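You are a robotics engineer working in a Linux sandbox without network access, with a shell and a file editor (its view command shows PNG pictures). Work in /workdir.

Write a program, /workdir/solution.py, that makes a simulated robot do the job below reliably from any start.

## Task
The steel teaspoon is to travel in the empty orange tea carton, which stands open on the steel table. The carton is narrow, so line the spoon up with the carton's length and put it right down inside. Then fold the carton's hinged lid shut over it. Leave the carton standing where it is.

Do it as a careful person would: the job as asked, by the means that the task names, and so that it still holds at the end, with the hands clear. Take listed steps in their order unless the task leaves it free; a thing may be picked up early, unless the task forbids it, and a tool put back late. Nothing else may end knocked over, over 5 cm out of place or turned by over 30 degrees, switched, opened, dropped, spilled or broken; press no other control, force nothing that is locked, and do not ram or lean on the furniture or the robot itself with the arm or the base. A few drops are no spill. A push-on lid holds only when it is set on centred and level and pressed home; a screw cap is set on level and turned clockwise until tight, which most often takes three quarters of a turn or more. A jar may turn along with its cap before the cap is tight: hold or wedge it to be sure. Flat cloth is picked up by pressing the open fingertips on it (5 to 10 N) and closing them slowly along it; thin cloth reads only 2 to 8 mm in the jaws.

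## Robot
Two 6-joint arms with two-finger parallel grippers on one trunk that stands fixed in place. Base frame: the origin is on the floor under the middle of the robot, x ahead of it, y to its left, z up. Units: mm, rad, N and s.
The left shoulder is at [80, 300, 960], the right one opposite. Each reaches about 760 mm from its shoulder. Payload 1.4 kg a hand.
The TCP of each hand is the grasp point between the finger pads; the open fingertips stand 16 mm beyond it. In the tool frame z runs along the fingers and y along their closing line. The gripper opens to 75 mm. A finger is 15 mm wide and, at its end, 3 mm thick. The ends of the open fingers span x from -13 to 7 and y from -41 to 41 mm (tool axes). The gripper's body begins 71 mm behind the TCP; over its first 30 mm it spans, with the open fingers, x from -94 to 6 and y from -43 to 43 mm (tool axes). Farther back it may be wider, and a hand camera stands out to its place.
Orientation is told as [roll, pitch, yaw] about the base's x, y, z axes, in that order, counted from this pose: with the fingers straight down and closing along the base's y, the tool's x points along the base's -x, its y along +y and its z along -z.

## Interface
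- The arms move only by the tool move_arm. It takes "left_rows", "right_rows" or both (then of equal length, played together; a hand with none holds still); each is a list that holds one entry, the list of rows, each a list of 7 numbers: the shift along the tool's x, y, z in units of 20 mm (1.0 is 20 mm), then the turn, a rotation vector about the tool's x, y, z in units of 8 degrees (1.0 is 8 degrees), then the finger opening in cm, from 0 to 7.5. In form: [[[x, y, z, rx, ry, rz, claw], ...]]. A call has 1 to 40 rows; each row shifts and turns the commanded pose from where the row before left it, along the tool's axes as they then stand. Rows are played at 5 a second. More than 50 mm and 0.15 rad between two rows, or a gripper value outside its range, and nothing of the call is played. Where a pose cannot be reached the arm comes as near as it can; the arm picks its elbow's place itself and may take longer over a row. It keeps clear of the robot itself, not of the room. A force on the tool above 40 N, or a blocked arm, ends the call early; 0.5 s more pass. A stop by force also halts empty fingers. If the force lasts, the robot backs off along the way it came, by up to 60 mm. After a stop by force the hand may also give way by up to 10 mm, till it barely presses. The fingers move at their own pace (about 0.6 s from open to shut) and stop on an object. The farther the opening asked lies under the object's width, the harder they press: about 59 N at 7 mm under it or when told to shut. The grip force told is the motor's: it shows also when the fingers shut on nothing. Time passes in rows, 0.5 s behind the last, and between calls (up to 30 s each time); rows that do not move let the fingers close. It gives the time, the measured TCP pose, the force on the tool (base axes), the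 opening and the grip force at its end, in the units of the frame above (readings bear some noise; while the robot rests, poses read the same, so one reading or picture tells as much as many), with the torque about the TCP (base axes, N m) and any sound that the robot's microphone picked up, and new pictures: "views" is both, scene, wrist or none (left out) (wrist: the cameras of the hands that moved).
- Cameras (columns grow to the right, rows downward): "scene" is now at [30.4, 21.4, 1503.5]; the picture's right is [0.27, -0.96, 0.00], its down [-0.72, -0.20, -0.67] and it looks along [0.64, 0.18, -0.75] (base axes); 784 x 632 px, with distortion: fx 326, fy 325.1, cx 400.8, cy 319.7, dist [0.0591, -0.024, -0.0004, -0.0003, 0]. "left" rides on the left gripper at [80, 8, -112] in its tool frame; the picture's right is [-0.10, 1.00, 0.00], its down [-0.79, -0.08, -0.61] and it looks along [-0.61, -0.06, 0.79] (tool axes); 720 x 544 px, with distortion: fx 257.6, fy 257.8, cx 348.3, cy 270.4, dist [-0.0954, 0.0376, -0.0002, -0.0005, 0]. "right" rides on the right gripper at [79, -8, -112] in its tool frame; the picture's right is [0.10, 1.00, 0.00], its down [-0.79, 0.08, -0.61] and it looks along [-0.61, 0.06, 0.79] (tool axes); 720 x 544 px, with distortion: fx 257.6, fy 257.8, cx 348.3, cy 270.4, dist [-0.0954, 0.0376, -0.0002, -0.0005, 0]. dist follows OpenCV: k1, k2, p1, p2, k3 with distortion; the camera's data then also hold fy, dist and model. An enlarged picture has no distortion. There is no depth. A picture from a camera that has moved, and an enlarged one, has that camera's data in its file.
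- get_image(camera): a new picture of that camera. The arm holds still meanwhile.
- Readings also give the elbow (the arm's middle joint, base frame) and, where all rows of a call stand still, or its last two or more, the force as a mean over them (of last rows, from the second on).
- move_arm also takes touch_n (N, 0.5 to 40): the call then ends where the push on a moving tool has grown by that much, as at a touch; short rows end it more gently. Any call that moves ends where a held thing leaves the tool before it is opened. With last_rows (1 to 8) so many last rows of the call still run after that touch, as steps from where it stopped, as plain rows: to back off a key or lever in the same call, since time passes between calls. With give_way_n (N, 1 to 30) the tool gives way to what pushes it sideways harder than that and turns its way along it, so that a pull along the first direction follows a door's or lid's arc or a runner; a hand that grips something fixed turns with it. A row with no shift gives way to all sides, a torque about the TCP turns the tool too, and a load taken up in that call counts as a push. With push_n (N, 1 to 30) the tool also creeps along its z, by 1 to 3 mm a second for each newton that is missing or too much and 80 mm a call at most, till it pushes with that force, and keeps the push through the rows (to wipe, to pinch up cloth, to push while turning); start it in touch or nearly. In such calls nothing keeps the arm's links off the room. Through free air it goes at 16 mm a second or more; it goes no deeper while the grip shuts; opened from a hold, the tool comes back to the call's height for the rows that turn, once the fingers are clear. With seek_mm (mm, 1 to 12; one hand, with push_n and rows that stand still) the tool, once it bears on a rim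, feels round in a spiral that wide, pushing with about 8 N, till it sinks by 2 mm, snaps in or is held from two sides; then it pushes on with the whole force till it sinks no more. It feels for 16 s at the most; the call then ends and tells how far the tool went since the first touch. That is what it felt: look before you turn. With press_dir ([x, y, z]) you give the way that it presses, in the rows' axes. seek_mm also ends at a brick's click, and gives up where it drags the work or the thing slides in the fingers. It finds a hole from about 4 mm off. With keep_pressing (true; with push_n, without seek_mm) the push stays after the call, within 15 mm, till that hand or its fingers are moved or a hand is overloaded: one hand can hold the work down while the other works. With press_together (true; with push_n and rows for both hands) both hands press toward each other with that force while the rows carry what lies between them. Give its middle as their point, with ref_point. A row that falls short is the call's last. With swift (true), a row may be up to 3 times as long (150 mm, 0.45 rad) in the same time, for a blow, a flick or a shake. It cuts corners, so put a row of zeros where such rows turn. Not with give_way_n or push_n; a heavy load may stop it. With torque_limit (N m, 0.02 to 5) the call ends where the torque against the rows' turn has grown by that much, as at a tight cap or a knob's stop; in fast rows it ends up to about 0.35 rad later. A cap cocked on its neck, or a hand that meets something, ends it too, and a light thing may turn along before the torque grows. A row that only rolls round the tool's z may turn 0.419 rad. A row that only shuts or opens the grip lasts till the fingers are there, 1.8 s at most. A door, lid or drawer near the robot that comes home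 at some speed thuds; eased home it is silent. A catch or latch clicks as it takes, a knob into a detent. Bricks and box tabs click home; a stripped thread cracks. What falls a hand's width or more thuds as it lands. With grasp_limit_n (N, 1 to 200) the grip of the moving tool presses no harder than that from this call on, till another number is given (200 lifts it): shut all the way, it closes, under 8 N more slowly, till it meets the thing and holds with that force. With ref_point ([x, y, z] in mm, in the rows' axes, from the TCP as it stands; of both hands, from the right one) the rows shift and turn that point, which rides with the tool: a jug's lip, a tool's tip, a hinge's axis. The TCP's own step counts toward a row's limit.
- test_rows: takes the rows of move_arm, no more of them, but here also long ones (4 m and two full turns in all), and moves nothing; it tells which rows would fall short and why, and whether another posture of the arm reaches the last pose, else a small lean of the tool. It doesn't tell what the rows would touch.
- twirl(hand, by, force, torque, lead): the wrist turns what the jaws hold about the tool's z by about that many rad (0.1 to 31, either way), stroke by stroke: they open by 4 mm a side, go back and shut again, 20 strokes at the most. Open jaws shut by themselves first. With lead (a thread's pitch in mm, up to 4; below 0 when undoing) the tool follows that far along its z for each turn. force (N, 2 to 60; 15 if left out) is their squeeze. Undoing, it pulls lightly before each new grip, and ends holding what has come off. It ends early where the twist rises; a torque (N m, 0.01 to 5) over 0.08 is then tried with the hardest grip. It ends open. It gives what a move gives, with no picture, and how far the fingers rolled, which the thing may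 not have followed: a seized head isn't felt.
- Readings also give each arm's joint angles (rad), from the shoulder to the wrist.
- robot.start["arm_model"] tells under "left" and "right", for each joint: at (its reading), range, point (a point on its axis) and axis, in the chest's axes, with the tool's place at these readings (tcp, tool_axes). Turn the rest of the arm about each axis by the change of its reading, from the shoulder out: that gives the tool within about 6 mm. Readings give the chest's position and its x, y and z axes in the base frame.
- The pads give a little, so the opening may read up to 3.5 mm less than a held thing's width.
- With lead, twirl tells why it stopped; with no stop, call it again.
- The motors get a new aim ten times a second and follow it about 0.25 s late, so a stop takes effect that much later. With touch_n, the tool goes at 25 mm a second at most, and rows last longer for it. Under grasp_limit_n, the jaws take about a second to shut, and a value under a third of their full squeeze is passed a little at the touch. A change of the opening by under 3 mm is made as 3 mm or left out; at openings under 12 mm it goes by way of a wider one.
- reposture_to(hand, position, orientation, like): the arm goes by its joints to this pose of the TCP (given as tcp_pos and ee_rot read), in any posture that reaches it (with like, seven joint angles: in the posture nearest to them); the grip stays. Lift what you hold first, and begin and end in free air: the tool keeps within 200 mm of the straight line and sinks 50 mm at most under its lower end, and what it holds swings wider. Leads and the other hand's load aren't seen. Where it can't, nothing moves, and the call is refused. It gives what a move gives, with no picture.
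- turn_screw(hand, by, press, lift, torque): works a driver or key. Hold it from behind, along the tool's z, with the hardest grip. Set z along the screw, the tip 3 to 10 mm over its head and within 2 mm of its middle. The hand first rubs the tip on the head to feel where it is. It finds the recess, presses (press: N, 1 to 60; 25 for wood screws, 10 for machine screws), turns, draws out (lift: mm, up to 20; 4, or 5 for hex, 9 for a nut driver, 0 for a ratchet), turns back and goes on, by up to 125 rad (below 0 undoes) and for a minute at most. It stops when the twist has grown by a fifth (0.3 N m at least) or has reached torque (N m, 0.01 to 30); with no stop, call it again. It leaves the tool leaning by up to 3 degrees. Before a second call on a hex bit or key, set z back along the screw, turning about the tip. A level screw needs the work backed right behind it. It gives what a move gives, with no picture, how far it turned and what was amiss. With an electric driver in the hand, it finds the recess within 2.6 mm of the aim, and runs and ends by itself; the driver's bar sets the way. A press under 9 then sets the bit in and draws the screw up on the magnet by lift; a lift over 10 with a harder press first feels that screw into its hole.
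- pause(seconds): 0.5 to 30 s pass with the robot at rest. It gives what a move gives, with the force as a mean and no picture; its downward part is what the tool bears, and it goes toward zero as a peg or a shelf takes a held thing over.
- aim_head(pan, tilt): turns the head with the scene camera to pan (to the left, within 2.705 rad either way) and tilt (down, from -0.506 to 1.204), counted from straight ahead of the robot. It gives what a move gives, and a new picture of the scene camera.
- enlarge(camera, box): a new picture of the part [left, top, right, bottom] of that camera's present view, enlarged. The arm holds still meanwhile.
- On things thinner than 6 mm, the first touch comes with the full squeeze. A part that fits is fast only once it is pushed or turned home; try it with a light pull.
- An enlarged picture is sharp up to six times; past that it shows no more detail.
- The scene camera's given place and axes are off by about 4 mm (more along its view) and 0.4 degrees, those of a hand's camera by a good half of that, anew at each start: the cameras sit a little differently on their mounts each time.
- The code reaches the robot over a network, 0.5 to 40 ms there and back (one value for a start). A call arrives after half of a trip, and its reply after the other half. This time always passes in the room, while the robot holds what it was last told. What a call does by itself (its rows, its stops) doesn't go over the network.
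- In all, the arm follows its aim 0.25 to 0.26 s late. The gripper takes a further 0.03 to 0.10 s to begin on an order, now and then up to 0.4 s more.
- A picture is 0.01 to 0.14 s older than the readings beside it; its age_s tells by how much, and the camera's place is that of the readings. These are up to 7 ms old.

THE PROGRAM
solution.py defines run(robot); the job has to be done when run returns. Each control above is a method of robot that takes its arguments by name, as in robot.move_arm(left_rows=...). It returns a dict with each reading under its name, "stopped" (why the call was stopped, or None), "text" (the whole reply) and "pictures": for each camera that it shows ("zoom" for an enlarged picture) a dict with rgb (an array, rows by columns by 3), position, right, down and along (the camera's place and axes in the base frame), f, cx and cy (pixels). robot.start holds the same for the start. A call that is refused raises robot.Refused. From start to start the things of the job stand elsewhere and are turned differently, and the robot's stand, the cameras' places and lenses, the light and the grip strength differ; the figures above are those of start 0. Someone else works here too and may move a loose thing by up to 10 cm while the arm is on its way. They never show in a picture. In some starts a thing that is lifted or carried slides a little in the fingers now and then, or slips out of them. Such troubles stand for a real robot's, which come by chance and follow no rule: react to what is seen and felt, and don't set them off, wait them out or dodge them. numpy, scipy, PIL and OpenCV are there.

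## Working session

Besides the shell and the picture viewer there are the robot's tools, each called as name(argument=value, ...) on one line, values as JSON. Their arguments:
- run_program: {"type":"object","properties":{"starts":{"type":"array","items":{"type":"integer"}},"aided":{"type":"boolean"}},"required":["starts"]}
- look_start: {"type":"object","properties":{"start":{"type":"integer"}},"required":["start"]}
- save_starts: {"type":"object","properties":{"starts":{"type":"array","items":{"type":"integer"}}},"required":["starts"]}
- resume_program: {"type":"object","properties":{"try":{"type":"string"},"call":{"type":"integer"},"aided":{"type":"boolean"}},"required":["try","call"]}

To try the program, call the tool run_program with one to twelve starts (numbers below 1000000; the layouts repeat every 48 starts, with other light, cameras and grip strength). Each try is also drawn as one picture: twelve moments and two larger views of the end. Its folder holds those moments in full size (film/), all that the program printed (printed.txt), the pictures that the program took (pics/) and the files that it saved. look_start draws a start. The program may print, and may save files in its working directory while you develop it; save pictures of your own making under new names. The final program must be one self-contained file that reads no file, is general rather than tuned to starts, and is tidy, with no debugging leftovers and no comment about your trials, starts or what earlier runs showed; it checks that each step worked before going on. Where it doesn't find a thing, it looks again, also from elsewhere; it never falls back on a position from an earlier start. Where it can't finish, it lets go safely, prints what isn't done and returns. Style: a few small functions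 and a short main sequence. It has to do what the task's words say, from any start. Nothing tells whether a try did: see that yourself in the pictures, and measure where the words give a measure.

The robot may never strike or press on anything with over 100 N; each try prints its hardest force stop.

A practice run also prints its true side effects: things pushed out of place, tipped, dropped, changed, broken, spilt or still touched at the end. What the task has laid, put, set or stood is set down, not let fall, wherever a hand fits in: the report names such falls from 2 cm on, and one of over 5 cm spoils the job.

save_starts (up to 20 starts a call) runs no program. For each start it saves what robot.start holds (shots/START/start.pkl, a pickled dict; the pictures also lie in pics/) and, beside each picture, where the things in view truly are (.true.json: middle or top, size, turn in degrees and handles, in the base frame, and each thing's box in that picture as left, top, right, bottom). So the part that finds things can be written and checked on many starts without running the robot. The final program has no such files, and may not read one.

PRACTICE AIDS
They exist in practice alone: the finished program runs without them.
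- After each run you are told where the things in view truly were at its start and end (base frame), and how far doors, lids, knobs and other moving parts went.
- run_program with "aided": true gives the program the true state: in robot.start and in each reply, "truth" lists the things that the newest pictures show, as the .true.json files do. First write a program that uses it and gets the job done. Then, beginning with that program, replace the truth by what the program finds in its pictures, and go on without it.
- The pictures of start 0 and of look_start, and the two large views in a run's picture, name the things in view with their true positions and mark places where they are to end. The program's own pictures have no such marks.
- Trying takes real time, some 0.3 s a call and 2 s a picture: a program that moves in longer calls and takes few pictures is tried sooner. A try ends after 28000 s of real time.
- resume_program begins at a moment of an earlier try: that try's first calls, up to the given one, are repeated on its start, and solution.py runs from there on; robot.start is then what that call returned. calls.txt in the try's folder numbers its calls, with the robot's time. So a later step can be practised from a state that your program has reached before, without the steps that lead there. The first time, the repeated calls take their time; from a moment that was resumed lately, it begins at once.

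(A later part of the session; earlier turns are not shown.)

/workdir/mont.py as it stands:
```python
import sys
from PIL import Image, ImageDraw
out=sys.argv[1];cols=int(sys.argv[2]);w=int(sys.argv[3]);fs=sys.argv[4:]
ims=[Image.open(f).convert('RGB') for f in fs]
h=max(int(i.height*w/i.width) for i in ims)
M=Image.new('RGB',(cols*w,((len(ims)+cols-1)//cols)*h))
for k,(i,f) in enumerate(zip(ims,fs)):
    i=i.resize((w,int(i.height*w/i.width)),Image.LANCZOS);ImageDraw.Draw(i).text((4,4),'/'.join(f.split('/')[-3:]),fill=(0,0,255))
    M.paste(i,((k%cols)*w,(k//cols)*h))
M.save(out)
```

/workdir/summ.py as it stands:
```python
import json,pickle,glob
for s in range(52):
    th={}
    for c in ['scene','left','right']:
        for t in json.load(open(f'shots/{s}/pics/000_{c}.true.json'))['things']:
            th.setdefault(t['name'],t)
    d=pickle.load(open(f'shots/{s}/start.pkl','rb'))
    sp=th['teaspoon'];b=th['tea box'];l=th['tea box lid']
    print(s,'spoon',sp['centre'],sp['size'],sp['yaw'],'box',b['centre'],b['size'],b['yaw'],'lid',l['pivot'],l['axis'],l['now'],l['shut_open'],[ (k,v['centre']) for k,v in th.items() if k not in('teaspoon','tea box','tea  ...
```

```bash
cd /workdir && cat dev/geo0.py dev/search0.py; python summ.py | head -60
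```

```text
from scipy import ndimage
GRID0=np.array([-140.,-100.,-260.]);GS=2.
def hand_sdf(w,side):
    X,Y,Z=np.meshgrid(*[GRID0[i]+GS*np.arange(n) for i,n in enumerate((141,101,161))],indexing='ij')
    zs=[-63,-51,-45,-32,-13,16]
    xmin=np.interp(Z,zs,[-94,-94,-70,-50,-31,-4]);t=np.interp(Z,zs,[24,24,21,15.5,7.5,2.5])
    S=(Z<=16)&(Z>=-63)&(X<=6)&(X>=xmin)&(np.abs(Y)<=w/2+t)
    S|=(Z<=-62)&(Z>=-72)&(X<=6)&(X>=-94)&(np.abs(Y)<=max(38-w/2,24+w/2))
    S|=(Z<=-71)&(Z>=-90)&(X<=6)&(X>=-94)&(np.abs(Y)<=43)
    S|=(Z<=-90)&(np.hypot(X+44,Y)<=np.where(Z>-145,30,42))
    S|=(Z<=-90)&(Z>=-110)&(X>=-94)&(X<-60)&(np.abs(Y)<=15)
    S|=(Z<=-114)&(Z>=-130)&(X>=-20)&(X<80)&(np.abs(Y-8*side)<=7)
    S|=np.sqrt((X-84)**2+(Y-8*side)**2+(Z+120)**2)<=19
    return (GS*(ndimage.distance_transform_edt(~S)-ndimage.distance_transform_edt(S))-np.where(S,-1,1)*GS/2).astype(np.float32)
def seg(a,b,d=5.):
    a,b=np.array(a,float),np.array(b,float);n=int(np.ceil(np.linalg.norm(b-a)/d))+1
    return a+(b-a)*np.linspace(0,1,n)[:,None]
def box_points(ang=105.):
    P=[]
    for z,d in ((100,4),(85,10),(65,15),(40,15)):
        for s in (-1,1):
            P+=[seg((-75,29*s,z),(75,29*s,z),d),seg((75*s,-29,z),(75*s,29,z),d)]
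    u=np.array([0,-np.cos(np.radians(ang)),np.sin(np.radians(ang))]);o=np.array([0,29,101.]);ex=np.array([1.,0,0])
    for l,hw,d in ((12,75,10),(24,75,10),(36,75,10),(48,75,10),(58,75,5),(70,38,5)):
        P.append(seg(o+u*l-ex*hw,o+u*l+ex*hw,d))
    for s in (-1,1):P.append(seg(o+ex*75*s,o+ex*75*s+u*58,5))
    return np.vstack(P)
def clearance(sdf,p,R,pts):
    L=np.einsum('mni,mij->mnj',(pts[None]-p[:,None]).astype(np.float32),R.astype(np.float32))
    I=(L-GRID0.astype(np.float32))/GS
    return ndimage.map_coordinates(sdf,I.reshape(-1,3).T,order=1,mode='nearest').reshape(len(p),-1).min(1)
0 spoon [466.0, -77.0, 911.0] [140.0, 29.0, 14.0] 22.0 box [619.0, 1.0, 954.0] [150.0, 58.0, 100.0] 84.0 lid [590.0, 4.0, 1005.0] [-0.11, -0.99, 0.0] 105.0 [0.0, 105.0] [('can opener head', [245.0, 443.0, 917.0]), ('red jar lid', [548.0, 366.0, 907.0])]
1 spoon [442.0, -10.0, 911.0] [140.0, 29.0, 14.0] -159.0 box [668.0, 157.0, 954.0] [150.0, 58.0, 100.0] 45.0 lid [647.0, 177.0, 1005.0] [-0.7, -0.71, 0.0] 105.0 [0.0, 105.0] [('red jar lid', [596.0, 450.0, 907.0]), ('can opener head', [245.0, 693.0, 917.0])]
2 spoon [508.0, -265.0, 911.0] [140.0, 29.0, 14.0] 79.0 box [545.0, -66.0, 954.0] [150.0, 58.0, 100.0] -167.0 lid [552.0, -94.0, 1005.0] [0.97, 0.23, 0.0] 105.0 [0.0, 105.0] [('red jar lid', [598.0, 217.0, 907.0]), ('can opener head', [295.0, 643.0, 917.0])]
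3 spoon [672.0, -182.0, 911.0] [140.0, 29.0, 14.0] 128.0 box [631.0, 95.0, 954.0] [150.0, 58.0, 100.0] 42.0 lid [612.0, 117.0, 1005.0] [-0.74, -0.67, 0.0] 105.0 [0.0, 105.0] [('can opener head', [295.0, 643.0, 917.0]), ('red jar lid', [727.0, 400.0, 907.0])]
4 spoon [456.0, 93.0, 911.0] [140.0, 29.0, 14.0] 12.0 box [625.0, 86.0, 954.0] [150.0, 58.0, 100.0] 136.0 lid [605.0, 65.0, 1005.0] [0.72, -0.7, 0.0] 105.0 [0.0, 105.0] [('red jar lid', [548.0, 525.0, 907.0]), ('can opener head', [245.0, 693.0, 917.0])]
5 spoon [575.0, -11.0, 911.0] [140.0, 29.0, 14.0] -110.0 box [534.0, 211.0, 954.0] [150.0, 58.0, 100.0] -128.0 lid [557.0, 193.0, 1005.0] [0.62, 0.79, 0.0] 105.0 [0.0, 105.0] [('can opener head', [345.0, 643.0, 917.0]), ('red jar lid', [648.0, 466.0, 907.0])]
6 spoon [435.0, -253.0, 911.0] [140.0, 29.0, 14.0] 61.0 box [510.0, -16.0, 954.0] [150.0, 58.0, 100.0] 90.0 lid [481.0, -16.0, 1005.0] [0.0, -1.0, 0.0] 105.0 [0.0, 105.0] [('red jar lid', [598.0, 287.0, 907.0]), ('can opener head', [295.0, 643.0, 917.0])]
7 spoon [383.0, -135.0, 911.0] [140.0, 29.0, 14.0] 59.0 box [436.0, 138.0, 954.0] [150.0, 58.0, 100.0] -108.0 lid [464.0, 129.0, 1005.0] [0.3, 0.95, 0.0] 105.0 [0.0, 105.0] [('red jar lid', [363.0, 450.0, 907.0]), ('can opener head', [245.0, 693.0, 917.0])]
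8 spoon [680.0, -126.0, 911.0] [140.0, 29.0, 14.0] -26.0 box [635.0, 134.0, 954.0] [150.0, 58.0, 100.0] 49.0 lid [613.0, 153.0, 1005.0] [-0.65, -0.76, 0.0] 105.0 [0.0, 105.0] [('red jar lid', [619.0, 450.0, 907.0]), ('can opener head', [495.0, 693.0, 917.0])]
9 spoon [542.0, -137.0, 911.0] [140.0, 29.0, 14.0] 84.0 box [593.0, 121.0, 954.0] [150.0, 58.0, 100.0] -124.0 lid [617.0, 105.0, 1005.0] [0.56, 0.83, 0.0] 105.0 [0.0, 105.0] [('can opener head', [345.0, 543.0, 917.0]), ('red jar lid', [648.0, 391.0, 907.0])]
10 spoon [630.0, -180.0, 911.0] [140.0, 29.0, 14.0] 34.0 box [538.0, 52.0, 954.0] [150.0, 58.0, 100.0] 59.0 lid [513.0, 67.0, 1005.0] [-0.51, -0.86, 0.0] 105.0 [0.0, 105.0] [('can opener head', [345.0, 543.0, 917.0]), ('red jar lid', [563.0, 300.0, 907.0])]
11 spoon [723.0, -144.0, 911.0] [140.0, 29.0, 14.0] -13.0 box [553.0, 116.0, 954.0] [150.0, 58.0, 100.0] 103.0 lid [525.0, 110.0, 1005.0] [0.22, -0.98, 0.0] 105.0 [0.0, 105.0] [('can opener head', [345.0, 443.0, 917.0]), ('silver drive wheel', [370.0, 443.0, 953.0]), ('red jar lid', [648.0, 317.0, 907.0])]
12 spoon [642.0, -133.0, 911.0] [140.0, 29.0, 14.0] 36.0 box [494.0, -1.0, 954.0] [150.0, 58.0, 100.0] 31.0 lid [479.0, 24.0, 1005.0] [-0.85, -0.52, 0.0] 105.0 [0.0, 105.0] [('silver drive wheel', [270.0, 543.0, 953.0]), ('can opener head', [245.0, 543.0, 917.0]), ('red jar lid', [548.0, 374.0, 907.0])]
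13 spoon [737.0, -118.0, 911.0] [140.0, 29.0, 14.0] 106.0 box [587.0, 118.0, 954.0] [150.0, 58.0, 100.0] -91.0 lid [616.0, 118.0, 1005.0] [0.01, 1.0, 0.0] 105.0 [0.0, 105.0] [('red jar lid', [699.0, 400.0, 907.0]), ('can opener head', [445.0, 643.0, 917.0])]
14 spoon [489.0, -83.0, 911.0] [140.0, 29.0, 14.0] -19.0 box [639.0, 249.0, 954.0] [150.0, 58.0, 100.0] -76.0 lid [667.0, 256.0, 1005.0] [-0.25, 0.97, 0.0] 105.0 [0.0, 105.0] [('can opener head', [295.0, 643.0, 917.0]), ('red jar lid', [598.0, 516.0, 907.0])]
15 spoon [575.0, -138.0, 911.0] [140.0, 29.0, 14.0] -103.0 box [471.0, 168.0, 954.0] [150.0, 58.0, 100.0] -169.0 lid [477.0, 140.0, 1005.0] [0.98, 0.2, 0.0] 105.0 [0.0, 105.0] [('red jar lid', [507.0, 350.0, 907.0]), ('silver drive wheel', [270.0, 593.0, 953.0]), ('can opener head', [245.0, 593.0, 917.0])]
16 spoon [619.0, -24.0, 911.0] [140.0, 29.0, 14.0] 81.0 box [490.0, 32.0, 954.0] [150.0, 58.0, 100.0] -172.0 lid [494.0, 3.0, 1005.0] [0.99, 0.13, 0.0] 105.0 [0.0, 105.0] [('red jar lid', [598.0, 338.0, 907.0])]
17 spoon [580.0, -127.0, 911.0] [140.0, 29.0, 14.0] 28.0 box [761.0, 46.0, 954.0] [150.0, 58.0, 100.0] 151.0 lid [747.0, 21.0, 1005.0] [0.87, -0.48, 0.0] 105.0 [0.0, 105.0] [('can opener head', [245.0, 593.0, 917.0]), ('red jar lid', [668.0, 350.0, 907.0])]
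18 spoon [492.0, 1.0, 911.0] [140.0, 29.0, 14.0] -48.0 box [416.0, 179.0, 954.0] [150.0, 58.0, 100.0] -55.0 lid [440.0, 196.0, 1005.0] [-0.58, 0.81, 0.0] 105.0 [0.0, 105.0] [('can opener head', [245.0, 643.0, 917.0])]
19 spoon [474.0, -210.0, 911.0] [140.0, 29.0, 14.0] -124.0 box [573.0, 195.0, 954.0] [150.0, 58.0, 100.0] -154.0 lid [586.0, 169.0, 1005.0] [0.9, 0.43, 0.0] 105.0 [0.0, 105.0] [('red jar lid', [592.0, 400.0, 907.0]), ('can opener head', [245.0, 643.0, 917.0])]
20 spoon [456.0, -234.0, 911.0] [140.0, 29.0, 14.0] 57.0 box [531.0, -30.0, 954.0] [150.0, 58.0, 100.0] -7.0 lid [534.0, -1.0, 1005.0] [-0.99, 0.12, 0.0] 105.0 [0.0, 105.0] [('red jar lid', [548.0, 339.0, 907.0]), ('can opener head', [245.0, 643.0, 917.0])]
21 spoon [495.0, -163.0, 911.0] [140.0, 29.0, 14.0] -125.0 box [725.0, 6.0, 954.0] [150.0, 58.0, 100.0] 139.0 lid [706.0, -16.0, 1005.0] [0.76, -0.65, 0.0] 105.0 [0.0, 105.0] [('red jar lid', [628.0, 400.0, 907.0]), ('can opener head', [245.0, 643.0, 917.0]), ('dish brush', [465.0, -590.0, 733.0])]
22 spoon [686.0, -66.0, 911.0] [140.0, 29.0, 14.0] -103.0 box [573.0, 191.0, 954.0] [150.0, 58.0, 100.0] -57.0 lid [597.0, 207.0, 1005.0] [-0.55, 0.83, 0.0] 105.0 [0.0, 105.0] [('red jar lid', [598.0, 407.0, 907.0])]
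23 spoon [498.0, -189.0, 911.0] [140.0, 29.0, 14.0] -40.0 box [581.0, 154.0, 954.0] [150.0, 58.0, 100.0] -143.0 lid [598.0, 131.0, 1005.0] [0.8, 0.6, 0.0] 105.0 [0.0, 105.0] [('red jar lid', [506.0, 400.0, 907.0]), ('can opener head', [345.0, 643.0, 917.0])]
24 spoon [673.0, -21.0, 911.0] [140.0, 29.0, 14.0] -179.0 box [514.0, 42.0, 954.0] [150.0, 58.0, 100.0] 127.0 lid [491.0, 25.0, 1005.0] [0.6, -0.8, 0.0] 105.0 [0.0, 105.0] [('red jar lid', [648.0, 361.0, 907.0]), ('can opener head', [345.0, 643.0, 917.0])]
25 spoon [458.0, -65.0, 911.0] [140.0, 29.0, 14.0] -17.0 box [650.0, 70.0, 954.0] [150.0, 58.0, 100.0] 150.0 lid [635.0, 45.0, 1005.0] [0.86, -0.51, 0.0] 105.0 [0.0, 105.0] [('red jar lid', [566.0, 400.0, 907.0]), ('can opener head', [345.0, 643.0, 917.0])]
26 spoon [437.0, -188.0, 911.0] [140.0, 29.0, 14.0] 144.0 box [472.0, 83.0, 954.0] [150.0, 58.0, 100.0] -60.0 lid [497.0, 97.0, 1005.0] [-0.5, 0.87, 0.0] 105.0 [0.0, 105.0] [('red jar lid', [548.0, 282.0, 907.0]), ('can opener head', [245.0, 643.0, 917.0])]
27 spoon [499.0, -91.0, 911.0] [140.0, 29.0, 14.0] 82.0 box [560.0, 66.0, 954.0] [150.0, 58.0, 100.0] -152.0 lid [574.0, 40.0, 1005.0] [0.88, 0.47, 0.0] 105.0 [0.0, 105.0] [('red jar lid', [566.0, 350.0, 907.0]), ('can opener head', [395.0, 593.0, 917.0])]
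28 spoon [541.0, -221.0, 911.0] [140.0, 29.0, 14.0] -33.0 box [635.0, 66.0, 954.0] [150.0, 58.0, 100.0] -44.0 lid [655.0, 87.0, 1005.0] [-0.72, 0.7, 0.0] 105.0 [0.0, 105.0] [('red jar lid', [548.0, 306.0, 907.0]), ('dish soap bottle', [595.0, -730.0, 1029.0])]
29 spoon [612.0, -287.0, 911.0] [140.0, 29.0, 14.0] 25.0 box [509.0, -86.0, 954.0] [150.0, 58.0, 100.0] -104.0 lid [537.0, -93.0, 1005.0] [0.23, 0.97, 0.0] 105.0 [0.0, 105.0] [('red jar lid', [598.0, 263.0, 907.0]), ('can opener head', [295.0, 643.0, 917.0])]
30 spoon [502.0, -272.0, 911.0] [140.0, 29.0, 14.0] 83.0 box [520.0, 41.0, 954.0] [150.0, 58.0, 100.0] 67.0 lid [493.0, 52.0, 1005.0] [-0.39, -0.92, 0.0] 105.0 [0.0, 105.0] [('red jar lid', [598.0, 306.0, 907.0]), ('can opener head', [295.0, 643.0, 917.0])]
31 spoon [369.0, -157.0, 911.0] [140.0, 29.0, 14.0] -170.0 box [555.0, 160.0, 954.0] [150.0, 58.0, 100.0] -128.0 lid [578.0, 142.0, 1005.0] [0.61, 0.79, 0.0] 105.0 [0.0, 105.0] [('red jar lid', [419.0, 450.0, 907.0]), ('can opener head', [245.0, 693.0, 917.0])]
32 spoon [554.0, -162.0, 911.0] [140.0, 29.0, 14.0] 157.0 box [511.0, 86.0, 954.0] [150.0, 58.0, 100.0] -135.0 lid [532.0, 66.0, 1005.0] [0.71, 0.71, 0.0] 105.0 [0.0, 105.0] [('can opener head', [345.0, 643.0, 917.0]), ('red jar lid', [648.0, 453.0, 907.0])]
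33 spoon [631.0, -124.0, 911.0] [140.0, 29.0, 14.0] 116.0 box [581.0, 59.0, 954.0] [150.0, 58.0, 100.0] 14.0 lid [574.0, 87.0, 1005.0] [-0.97, -0.24, 0.0] 105.0 [0.0, 105.0] [('can opener head', [245.0, 643.0, 917.0]), ('red jar lid', [679.0, 400.0, 907.0])]
34 spoon [434.0, -212.0, 911.0] [140.0, 29.0, 14.0] -166.0 box [584.0, -26.0, 954.0] [150.0, 58.0, 100.0] 52.0 lid [561.0, -8.0, 1005.0] [-0.62, -0.79, 0.0] 105.0 [0.0, 105.0] [('red jar lid', [548.0, 199.0, 907.0]), ('can opener head', [245.0, 593.0, 917.0])]
35 spoon [401.0, -216.0, 911.0] [140.0, 29.0, 14.0] -18.0 box [433.0, 97.0, 954.0] [150.0, 58.0, 100.0] 173.0 lid [429.0, 68.0, 1005.0] [0.99, -0.13, 0.0] 105.0 [0.0, 105.0] [('red jar lid', [487.0, 400.0, 907.0]), ('can opener head', [295.0, 643.0, 917.0])]
36 spoon [526.0, -222.0, 911.0] [140.0, 29.0, 14.0] -132.0 box [532.0, 120.0, 954.0] [150.0, 58.0, 100.0] -60.0 lid [557.0, 135.0, 1005.0] [-0.5, 0.86, 0.0] 105.0 [0.0, 105.0] [('red jar lid', [548.0, 334.0, 907.0]), ('can opener head', [245.0, 693.0, 917.0])]
37 spoon [666.0, -126.0, 911.0] [140.0, 29.0, 14.0] 9.0 box [622.0, 86.0, 954.0] [150.0, 58.0, 100.0] -5.0 lid [625.0, 115.0, 1005.0] [-1.0, 0.09, 0.0] 105.0 [0.0, 105.0] [('can opener head', [295.0, 593.0, 917.0]), ('red jar lid', [718.0, 350.0, 907.0])]
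38 spoon [580.0, -2.0, 911.0] [140.0, 29.0, 14.0] -16.0 box [477.0, 327.0, 954.0] [150.0, 58.0, 100.0] 132.0 lid [455.0, 308.0, 1005.0] [0.67, -0.75, 0.0] 105.0 [0.0, 105.0] [('red jar lid', [548.0, 599.0, 907.0]), ('can opener head', [245.0, 693.0, 917.0])]
39 spoon [770.0, -133.0, 911.0] [140.0, 29.0, 14.0] 23.0 box [635.0, 43.0, 954.0] [150.0, 58.0, 100.0] -83.0 lid [664.0, 47.0, 1005.0] [-0.12, 0.99, 0.0] 105.0 [0.0, 105.0] [('silver drive wheel', [270.0, 543.0, 953.0]), ('can opener head', [245.0, 543.0, 917.0])]
40 spoon [437.0, -48.0, 911.0] [140.0, 29.0, 14.0] 63.0 box [496.0, 222.0, 954.0] [150.0, 58.0, 100.0] -165.0 lid [503.0, 194.0, 1005.0] [0.97, 0.25, 0.0] 105.0 [0.0, 105.0] [('silver drive wheel', [270.0, 593.0, 953.0]), ('can opener head', [245.0, 593.0, 917.0]), ('red jar lid', [548.0, 511.0, 907.0])]
41 spoon [600.0, -75.0, 911.0] [140.0, 29.0, 14.0] 60.0 box [547.0, 143.0, 954.0] [150.0, 58.0, 100.0] 108.0 lid [519.0, 134.0, 1005.0] [0.3, -0.95, 0.0] 105.0 [0.0, 105.0] [('red jar lid', [623.0, 400.0, 907.0]), ('can opener head', [445.0, 643.0, 917.0])]
42 spoon [479.0, -99.0, 911.0] [140.0, 29.0, 14.0] -73.0 box [709.0, 45.0, 954.0] [150.0, 58.0, 100.0] 86.0 lid [680.0, 47.0, 1005.0] [-0.07, -1.0, 0.0] 105.0 [0.0, 105.0] [('can opener head', [295.0, 593.0, 917.0]), ('red jar lid', [598.0, 428.0, 907.0])]
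43 spoon [531.0, -185.0, 911.0] [140.0, 29.0, 14.0] 151.0 box [496.0, 11.0, 954.0] [150.0, 58.0, 100.0] -17.0 lid [504.0, 39.0, 1005.0] [-0.96, 0.29, 0.0] 105.0 [0.0, 105.0] [('red jar lid', [456.0, 400.0, 907.0]), ('can opener head', [245.0, 643.0, 917.0])]
44 spoon [592.0, -198.0, 911.0] [140.0, 29.0, 14.0] -105.0 box [555.0, 51.0, 954.0] [150.0, 58.0, 100.0] 177.0 lid [553.0, 22.0, 1005.0] [1.0, -0.06, 0.0] 105.0 [0.0, 105.0] [('can opener head', [295.0, 593.0, 917.0]), ('red jar lid', [598.0, 287.0, 907.0])]
45 spoon [514.0, -61.0, 911.0] [140.0, 29.0, 14.0] -108.0 box [610.0, 122.0, 954.0] [150.0, 58.0, 100.0] -94.0 lid [639.0, 120.0, 1005.0] [0.07, 1.0, 0.0] 105.0 [0.0, 105.0] [('red jar lid', [581.0, 450.0, 907.0]), ('can opener head', [395.0, 693.0, 917.0])]
46 spoon [506.0, 20.0, 911.0] [140.0, 29.0, 14.0] -62.0 box [651.0, 207.0, 954.0] [150.0, 58.0, 100.0] -112.0 lid [678.0, 196.0, 1005.0] [0.37, 0.93, 0.0] 105.0 [0.0, 105.0] [('dish brush', [465.0, -540.0, 733.0]), ('red jar lid', [548.0, 612.0, 907.0]), ('can opener head', [245.0, 693.0, 917.0])]
47 spoon [689.0, -105.0, 911.0] [140.0, 29.0, 14.0] -115.0 box [644.0, 63.0, 954.0] [150.0, 58.0, 100.0] -97.0 lid [673.0, 60.0, 1005.0] [0.12, 0.99, 0.0] 105.0 [0.0, 105.0] [('can opener head', [295.0, 643.0, 917.0]), ('red jar lid', [740.0, 400.0, 907.0])]
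48 spoon [466.0, -77.0, 911.0] [140.0, 29.0, 14.0] 22.0 box [619.0, 1.0, 954.0] [150.0, 58.0, 100.0] 84.0 lid [590.0, 4.0, 1005.0] [-0.11, -0.99, 0.0] 105.0 [0.0, 105.0] [('can opener head', [245.0, 443.0, 917.0]), ('red jar lid', [548.0, 366.0, 907.0])]
49 spoon [442.0, -10.0, 911.0] [140.0, 29.0, 14.0] -159.0 box [668.0, 157.0, 954.0] [150.0, 58.0, 100.0] 45.0 lid [647.0, 177.0, 1005.0] [-0.7, -0.71, 0.0] 105.0 [0.0, 105.0] [('red jar lid', [596.0, 450.0, 907.0]), ('dish brush', [465.0, -540.0, 733.0]), ('can opener head', [245.0, 693.0, 917.0])]
50 spoon [508.0, -265.0, 911.0] [140.0, 29.0, 14.0] 79.0 box [545.0, -66.0, 954.0] [150.0, 58.0, 100.0] -167.0 lid [552.0, -94.0, 1005.0] [0.97, 0.23, 0.0] 105.0 [0.0, 105.0] [('red jar lid', [598.0, 217.0, 907.0]), ('can opener head', [295.0, 643.0, 917.0])]
51 spoon [672.0, -182.0, 911.0] [140.0, 29.0, 14.0] 128.0 box [631.0, 95.0, 954.0] [150.0, 58.0, 100.0] 42.0 lid [612.0, 117.0, 1005.0] [-0.74, -0.67, 0.0] 105.0 [0.0, 105.0] [('can opener head', [295.0, 643.0, 917.0]), ('red jar lid', [727.0, 400.0, 907.0])]cat: dev/search0.py: No such file or directory
```

```bash
cd /workdir && cat search0.py; cat dev/e6.py; cat dev/e5.py | head -80; cat solution.py | tail -50
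```

```text
import sys,json,time;sys.path.insert(0,'dev')
from lib0 import *
exec(open('dev/geo0.py').read())
def layout(s):
    th={}
    for t in json.load(open(f'shots/{s}/pics/000_scene.true.json'))['things']: th[t['name']]=t
    return th['teaspoon'],th['tea box']
SDF={'left':hand_sdf(15,1),'right':hand_sdf(15,-1)};BP=box_points()
def E(ax,a): return Rot.from_euler(ax,np.atleast_1d(a)[:,None],degrees=True).as_matrix()
def place(X,e,side):
    s,phi,al,be,ro,xt,yt,gap=X.T
    S=E('z',be+(0 if e>0 else 180))@E('y',al)@E('x',ro)
    tip=np.stack([e*xt,yt,gap+1+8*np.cos(np.radians(al))**2],1)
    G=E('y',phi)@(R0 if side>0 else Rz(180)@R0)
    grip=tip+S[:,:,0]*(s-70)[:,None]
    R=S@G
    p=grip-R[:,:,2]*11-R[:,:,0]*0
    com=tip+S[:,:,0]*(-60);end=tip-S[:,:,0]*140
    return p,R,com,end
def search(h,b,lo,hi,rng,e,side):
    B=Rz(b['yaw']);o=np.array([*b['centre'][:2],904.])
    def cost(X):
        p,R,com,end=place(X,e,side)
        q,m=ik(h,p@B.T+o,B@R)
        c=clearance(SDF[h],p,R,BP)
        edge=p[:,None]+R[:,None,:,2]*np.linspace(16,-70,12)[None,:,None]
        out=np.maximum(np.abs(edge[...,0])-72,np.abs(edge[...,1])-25)
        c=np.minimum(c,np.where(np.minimum(out,100-edge[...,2]).max(1)>0,-np.minimum(out,100-edge[...,2]).max(1)-10,99))
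        ec=np.minimum(74-np.abs(end[:,0]),22-np.abs(end[:,1]))
        return com[:,2]-7+10*np.maximum(0,4-c)+500*np.maximum(0,0.05-m)+5*np.maximum(0,3-ec)+0.5*X[:,7],c,m
    X=rng.uniform(lo,hi,(600,8))
    for it in range(14):
        C=cost(X)[0];i=np.argsort(C)[:25];El=X[i]
        X=np.vstack([El,np.clip(El[rng.integers(0,10,150)]+0.8*(El[rng.integers(0,25,150)]-El[rng.integers(0,25,150)]),lo,hi)])
    C,c,m=cost(X);i=np.argmin(C)
    return C[i],X[i],c[i],m[i]
if __name__=='__main__':
  rng=np.random.default_rng(0)
  for s in range(int(sys.argv[1]),48,2):
    sp,b=layout(s);txt=f'{s:2d} '
    for name,ph in (('table',40),('free',130)):
        best=[]
        for h in ('left','right'):
            res=[]
            for e in (1,-1):
                for side in (1,-1):
                    lo=np.array([-62,-ph,0,-12,-80,55,-10,0.]);hi=np.array([10,ph,75,12,80,70,10,50.])
                    res.append((*search(h,b,lo,hi,rng,e,side),e,side))
            r=min(res,key=lambda r:r[0])
            txt+=f'|{name[0]}{h[0]} {r[0]:.0f} '+(f'{r[4]:+d}{r[5]:+d} s{r[1][0]:.0f} p{r[1][1]:.0f} a{r[1][2]:.0f} r{r[1][4]:.0f}' if r[0]<70 else '')
    print(txt,flush=True)
HP=np.array([[0,0,16],[6,45,-70],[6,-45,-70],[-94,45,-50],[-94,-45,-50],[100,0,-120],[80,0,-100],[-44,0,-200]],float)
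def low(h,q):
    p,R=fk(h,q);return (p[...,None,:]+np.einsum('...ij,kj->...ki',R,HP))
def run(robot):
    s=robot.start;rng=np.random.default_rng(1)
    b=thing(s,'tea box');sp=thing(s,'teaspoon');out=[]
    c=np.array(b['centre'])+[0,0,20];cs=np.array(sp['centre'])
    arms={h:Arm(robot,h) for h in('left','right')}
    PARK=np.array([0,-0.25,1.3,1.4,np.pi/2,0])
    for h in arms: jgo(arms[h],PARK)
    r=robot.get_image(camera='scene');pic=r['pictures']['scene']
    z1=zoom(robot,pic,c,65);z2=zoom(robot,pic,cs,65)
    out.append(dict(h='scene',pic=pic,box=z1['pictures']['zoom'],spoon=z2['pictures']['zoom'],truth=s['truth']))
    for h in arms:
        A=arms[h];A.claw=1.0;q=PARK
        Q=rng.uniform(JLO+.08,JHI-.08,(400000,6));Q[:,0]=rng.uniform(-.3,1.,len(Q));Q[:,2]=rng.uniform(.5,2,len(Q));Q[:,1]=rng.uniform(-.3,1.3,len(Q))
        p,R=fk(h,Q);cam=p+R@np.array([80,0,-112.]);ax=R@np.array([-0.25,0,0.97])
        for tgt,name,n,zmin in ((c,'box',10,1085),(cs,'spoon',3 if h=='right' else 0,1020)):
            v=tgt-cam;d=np.linalg.norm(v,axis=1)
            ok=np.where(((v*ax).sum(1)/d>0.96)&(d<330)&(R[:,2,2]<0))[0]
            ok=ok[low(h,Q[ok])[...,2].min(1)>zmin];print(h,name,len(ok))
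            k=0
            for i in ok:
                if k>=n: break
                L=low(h,np.linspace(q,Q[i],30))
                if ((L[...,2]<1085)&(np.linalg.norm(L[...,:2]-c[:2],axis=-1)<140)).any() or L[...,2].min()<1000: continue
                q=Q[i];k+=1
                r=jgo(A,q,views='wrist');pc=r['pictures'][h]
                o=dict(h=h,name=name,pic=pc,pose=pose(r,h),q=r[h+'_joint angles'],cmd=q,w=r[h+'_grip_width'])
                if name=='spoon': o['zoom']=zoom(robot,pc,cs,110,h)['pictures']['zoom']
                out.append(o)
        jgo(A,(q+PARK)/2-[0,.2,.1,0,0,0]);jgo(A,PARK)
    pickle.dump(out,open('data.pkl','wb'))
def E(ax,a): return Rot.from_euler(ax,a,degrees=True).as_matrix()
def show(r):
    T={t['name']:t for t in r['truth']}
    print('   lid',T.get('tea box lid',{}).get('now'),'box',[T.get('tea box',{}).get(k) for k in('centre','yaw','tilt')],'spoon',[T.get('teaspoon',{}).get(k) for k in('centre','yaw','tilt')],[l for l in r['text'].split('\n') if 'sound' in l or 'hear' in l or 'reach' in l])
def run(robot):
    s=robot.start
    b=thing(s,'tea box');sp=thing(s,'teaspoon')
    A=Arm(robot,'right')
    S=Rz(sp['yaw']);c=np.array([*sp['centre'][:2],904.])
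    R=S@R0
    g=c+S[:,0]*(-55)
    r=A.go(g+[0,0,80],R,claw=3.0)
    r=A.go(g+[0,0,13],step=10)
    r=A.go(claw=0);r=A.go()
    r=A.go(g+[0,0,80],step=10)
    B=Rz(-7);o=np.array([531,-30,904.])
    r=A.go([400,-260,1010])
    R=B@E('x',15)@E('y',-25)@R0
    r=A.go([400,-200,1070],R)
    R=B@Rz(10)@E('x',15)@E('y',-20)@R0
    p=o+B@np.array([-52,-5,112])
    r=A.go([400,-60,1070],R)
    r=A.go(p,R,views='both');show(r)
    r=A.go(claw=1.5);show(r);r=A.go(views='both');show(r)
    r=A.go(p+[-60,-40,50],B@E('x',15)@E('y',-35)@R0)
    r=A.go([330,-300,1060],E('y',-25)@R0,views='scene');show(r)
    b=thing(r,'tea box');B=Rz(b['yaw']);o=np.array([*b['centre'][:2],904.])
    L=Arm(robot,'left')
    R=Rz(-55)@E('y',-55)@R0
    def tip(a,rad=45,off=3):
        a=np.radians(a)
        return o+B@np.array([-10,29-rad*np.cos(a)+off*np.sin(a),101+rad*np.sin(a)+off*np.cos(a)])-R[:,2]*16
    L.go([380,220,1060],R,claw=0)
    L.go(tip(105,45,30),R)
    for a in (105,95,85,75,65,55,45,35,25,15,8,2):
        r=L.go(tip(a),views='scene');show(r)
    r=L.go(tip(2)+[0,0,30],views='scene');show(r)
    r=L.go([380,220,1060],views='both');show(r)
    robot.pause(seconds=10)
    r=robot.get_image(camera='scene');show(r)
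    zoom(robot,r['pictures']['scene'],o+[0,0,70],60)
    W=np.stack([60+a*np.cos(yaw),300*sg+a*np.sin(yaw),960+b],-1)
    R=Rot.from_euler('ZYX',np.stack([yaw,-pitch,sg*(q5-np.pi/2)],-1)).as_matrix()@R0@Rot.from_rotvec(np.stack([0*q6,0*q6,-sg*q6],-1)).as_matrix()
    return W+44*R[...,:,0]+166.2*R[...,:,2],R
def rows_of(P,Rs,claw):
    return [[*map(float,Rs[i].T@(P[i+1]-P[i])/20),*map(float,np.degrees(Rot.from_matrix(Rs[i].T@Rs[i+1]).as_rotvec())/8),claw] for i in range(len(P)-1)]
def jgo(A,q,**kw):
    q0=ik(A.h,A.p,A.R)[0]
    for n in range(1,200):
        P,Rs=fk(A.h,np.linspace(q0,q,n+1));P[0]=A.p;Rs[0]=A.R
        rows=rows_of(P,Rs,A.claw);a=np.array(rows)
        if np.linalg.norm(a[:,:3],axis=1).max()<2 and np.linalg.norm(a[:,3:6],axis=1).max()<1: break
    while rows:
        r=A.robot.move_arm(**{A.h+'_rows':[rows[:40]]},**(kw if len(rows)<=40 else {}));rows=rows[40:]
    A.p,A.R=P[-1],Rs[-1]
    p,Q=pose(r,A.h)
    print(A.h,'cmd',A.p.round(1),'err',(p-A.p).round(1),np.degrees(Rot.from_matrix(Q@A.R.T).as_rotvec()).round(1),r['stopped'],[l for l in r['text'].split('\n') if 'reach' in l or 'hear' in l])
    return r
HP=np.array([[0,0,16],[6,45,-70],[6,-45,-70],[-94,45,-50],[-94,-45,-50],[100,0,-120],[80,0,-100],[-44,0,-200]],float)
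def low(h,q):
    p,R=fk(h,q);return (p[...,None,:]+np.einsum('...ij,kj->...ki',R,HP))
def run(robot):
    s=robot.start;rng=np.random.default_rng(1)
    b=thing(s,'tea box');sp=thing(s,'teaspoon');out=[]
    c=np.array(b['centre'])+[0,0,20];cs=np.array(sp['centre'])
    arms={h:Arm(robot,h) for h in('left','right')}
    PARK=np.array([0,-0.25,1.3,1.4,np.pi/2,0])
    for h in arms: jgo(arms[h],PARK)
    r=robot.get_image(camera='scene');pic=r['pictures']['scene']
    z1=zoom(robot,pic,c,65);z2=zoom(robot,pic,cs,65)
    out.append(dict(h='scene',pic=pic,box=z1['pictures']['zoom'],spoon=z2['pictures']['zoom'],truth=s['truth']))
    for h in arms:
        A=arms[h];A.claw=1.0;q=PARK
        Q=rng.uniform(JLO+.08,JHI-.08,(400000,6));Q[:,0]=rng.uniform(-.3,1.,len(Q));Q[:,2]=rng.uniform(.5,2,len(Q));Q[:,1]=rng.uniform(-.3,1.3,len(Q))
        p,R=fk(h,Q);cam=p+R@np.array([80,0,-112.]);ax=R@np.array([-0.25,0,0.97])
        for tgt,name,n,zmin in ((c,'box',10,1085),(cs,'spoon',3 if h=='right' else 0,1020)):
            v=tgt-cam;d=np.linalg.norm(v,axis=1)
            ok=np.where(((v*ax).sum(1)/d>0.96)&(d<330)&(R[:,2,2]<0))[0]
            ok=ok[low(h,Q[ok])[...,2].min(1)>zmin];print(h,name,len(ok))
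            k=0
            for i in ok:
                if k>=n: break
                L=low(h,np.linspace(q,Q[i],30))
                if ((L[...,2]<1085)&(np.linalg.norm(L[...,:2]-c[:2],axis=-1)<140)).any() or L[...,2].min()<1000: continue
                q=Q[i];k+=1
                r=jgo(A,q,views='wrist');pc=r['pictures'][h]
                o=dict(h=h,name=name,pic=pc,pose=pose(r,h),q=r[h+'_joint angles'],cmd=q,w=r[h+'_grip_width'])
                if name=='spoon': o['zoom']=zoom(robot,pc,cs,110,h)['pictures']['zoom']
                out.append(o)
        jgo(A,(q+PARK)/2-[0,.2,.1,0,0,0]);jgo(A,PARK)
    pickle.dump(out,open('data.pkl','wb'))
```

View /workdir/start0/pics/000_scene.png

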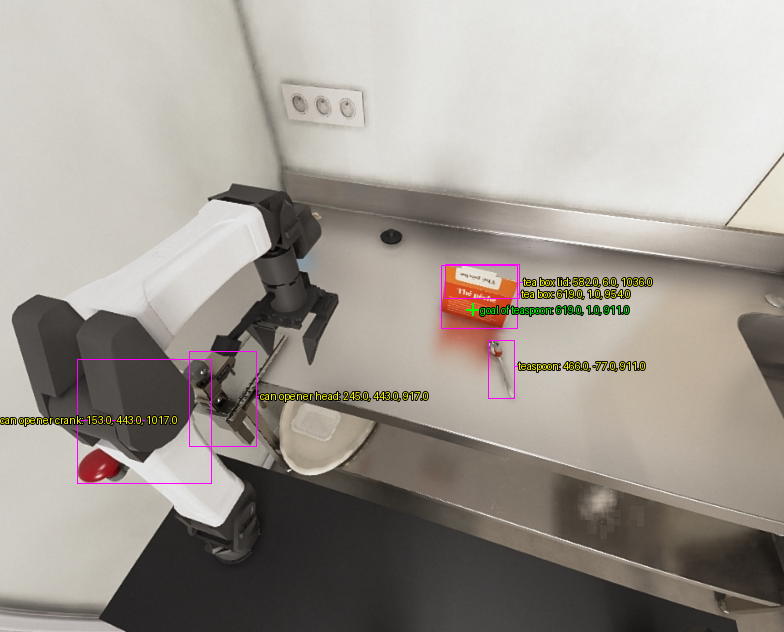

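```bash
cd /workdir && ls runs/012_start16/pics | head -80; ls runs/007_start20/pics runs/006_start7/pics; cat runs/012_start16/calls.txt | head -50
```

```text
000_left.json
000_left.png
000_right.json
000_right.png
000_scene.json
000_scene.png
003_scene.json
003_scene.png
004_zoom.json
004_zoom.png
005_zoom.json
005_zoom.png
006_left.json
006_left.png
007_left.json
007_left.png
009_left.json
009_left.png
010_left.json
010_left.png
012_left.json
012_left.png
013_left.json
013_left.png
015_left.json
015_left.png
016_left.json
016_left.png
018_left.json
018_left.png
019_left.json
019_left.png
023_right.json
023_right.png
025_right.json
025_right.png
026_right.json
026_right.png
028_right.json
028_right.png
029_right.json
029_right.png
030_right.json
030_right.png
032_right.json
032_right.png
033_right.json
033_right.png
035_right.json
035_right.png
036_right.json
036_right.png
038_right.json
038_right.png
039_zoom.json
039_zoom.png
040_right.json
040_right.png
041_zoom.json
041_zoom.png
042_right.json
042_right.png
runs/006_start7/pics:
000_left.json
000_left.png
000_right.json
000_right.png
000_scene.json
000_scene.png
001_scene.json
001_scene.png
006_right.json
006_right.png
007_zoom.json
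007_zoom.png
009_right.json
009_right.png
010_zoom.json
010_zoom.png
013_right.json
013_right.png
014_zoom.json
014_zoom.png
016_right.json
016_right.png
017_zoom.json
017_zoom.png
020_zoom.json
020_zoom.png
024_zoom.json
024_zoom.png
027_zoom.json
027_zoom.png

runs/007_start20/pics:
000_left.json
000_left.png
000_right.json
000_right.png
000_scene.json
000_scene.png
001_right.json
001_right.png
001_scene.json
001_scene.png
002_right.json
002_right.png
017_zoom.json
017_zoom.png
020_right.json
020_right.png
021_right.json
021_right.png
021_scene.json
021_scene.png
022_zoom.json
022_zoom.png
023_zoom.json
023_zoom.png
1 2.2 s move_arm
2 4.3 s move_arm
3 4.3 s get_image
4 4.3 s enlarge
5 4.3 s enlarge
6 7.3 s move_arm
7 10.3 s move_arm
8 12.0 s move_arm
9 16.9 s move_arm
10 18.3 s move_arm
11 23.0 s move_arm
12 25.1 s move_arm
13 28.3 s move_arm
14 29.8 s move_arm
15 33.5 s move_arm
16 35.4 s move_arm
17 36.9 s move_arm
18 40.5 s move_arm
19 45.1 s move_arm
20 46.4 s move_arm
21 48.5 s move_arm
22 50.7 s move_arm
23 51.9 s move_arm
24 54.6 s move_arm
25 57.9 s move_arm
26 61.4 s move_arm
27 63.1 s move_arm
28 65.4 s move_arm
29 65.4 s enlarge
30 66.8 s move_arm
31 66.8 s enlarge
32 70.1 s move_arm
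```

```bash
cd /workdir && python mont.py view/a.png 3 640 runs/007_start20/pics/002_right.png runs/007_start20/pics/017_zoom.png runs/007_start20/pics/020_right.png runs/006_start7/pics/020_zoom.png runs/006_start7/pics/024_zoom.png runs/006_start7/pics/027_zoom.png; cat runs/006_start7/pics/020_zoom.json; cat runs/012_start16/pics/040_right.json
```

```text
{"position": [351.3, -80.2, 1158.1], "right": [-0.8256, 0.028, 0.5636], "down": [0.4236, -0.6291, 0.6519], "along": [0.3727, 0.7768, 0.5075], "f": 435.9, "cx": 356.3, "cy": 165.1, "age_s": 0.031}{"position": [572.0, -210.3, 1092.1], "right": [-0.7324, -0.1334, -0.6677], "down": [-0.6723, 0.2966, 0.6782], "along": [0.1076, 0.9456, -0.3069], "f": 257.6, "cx": 348.3, "cy": 270.4, "fy": 257.8, "dist": [-0.0954, 0.0376, -0.0002, -0.0005, 0], "model": "radial", "age_s": 0.031}
```

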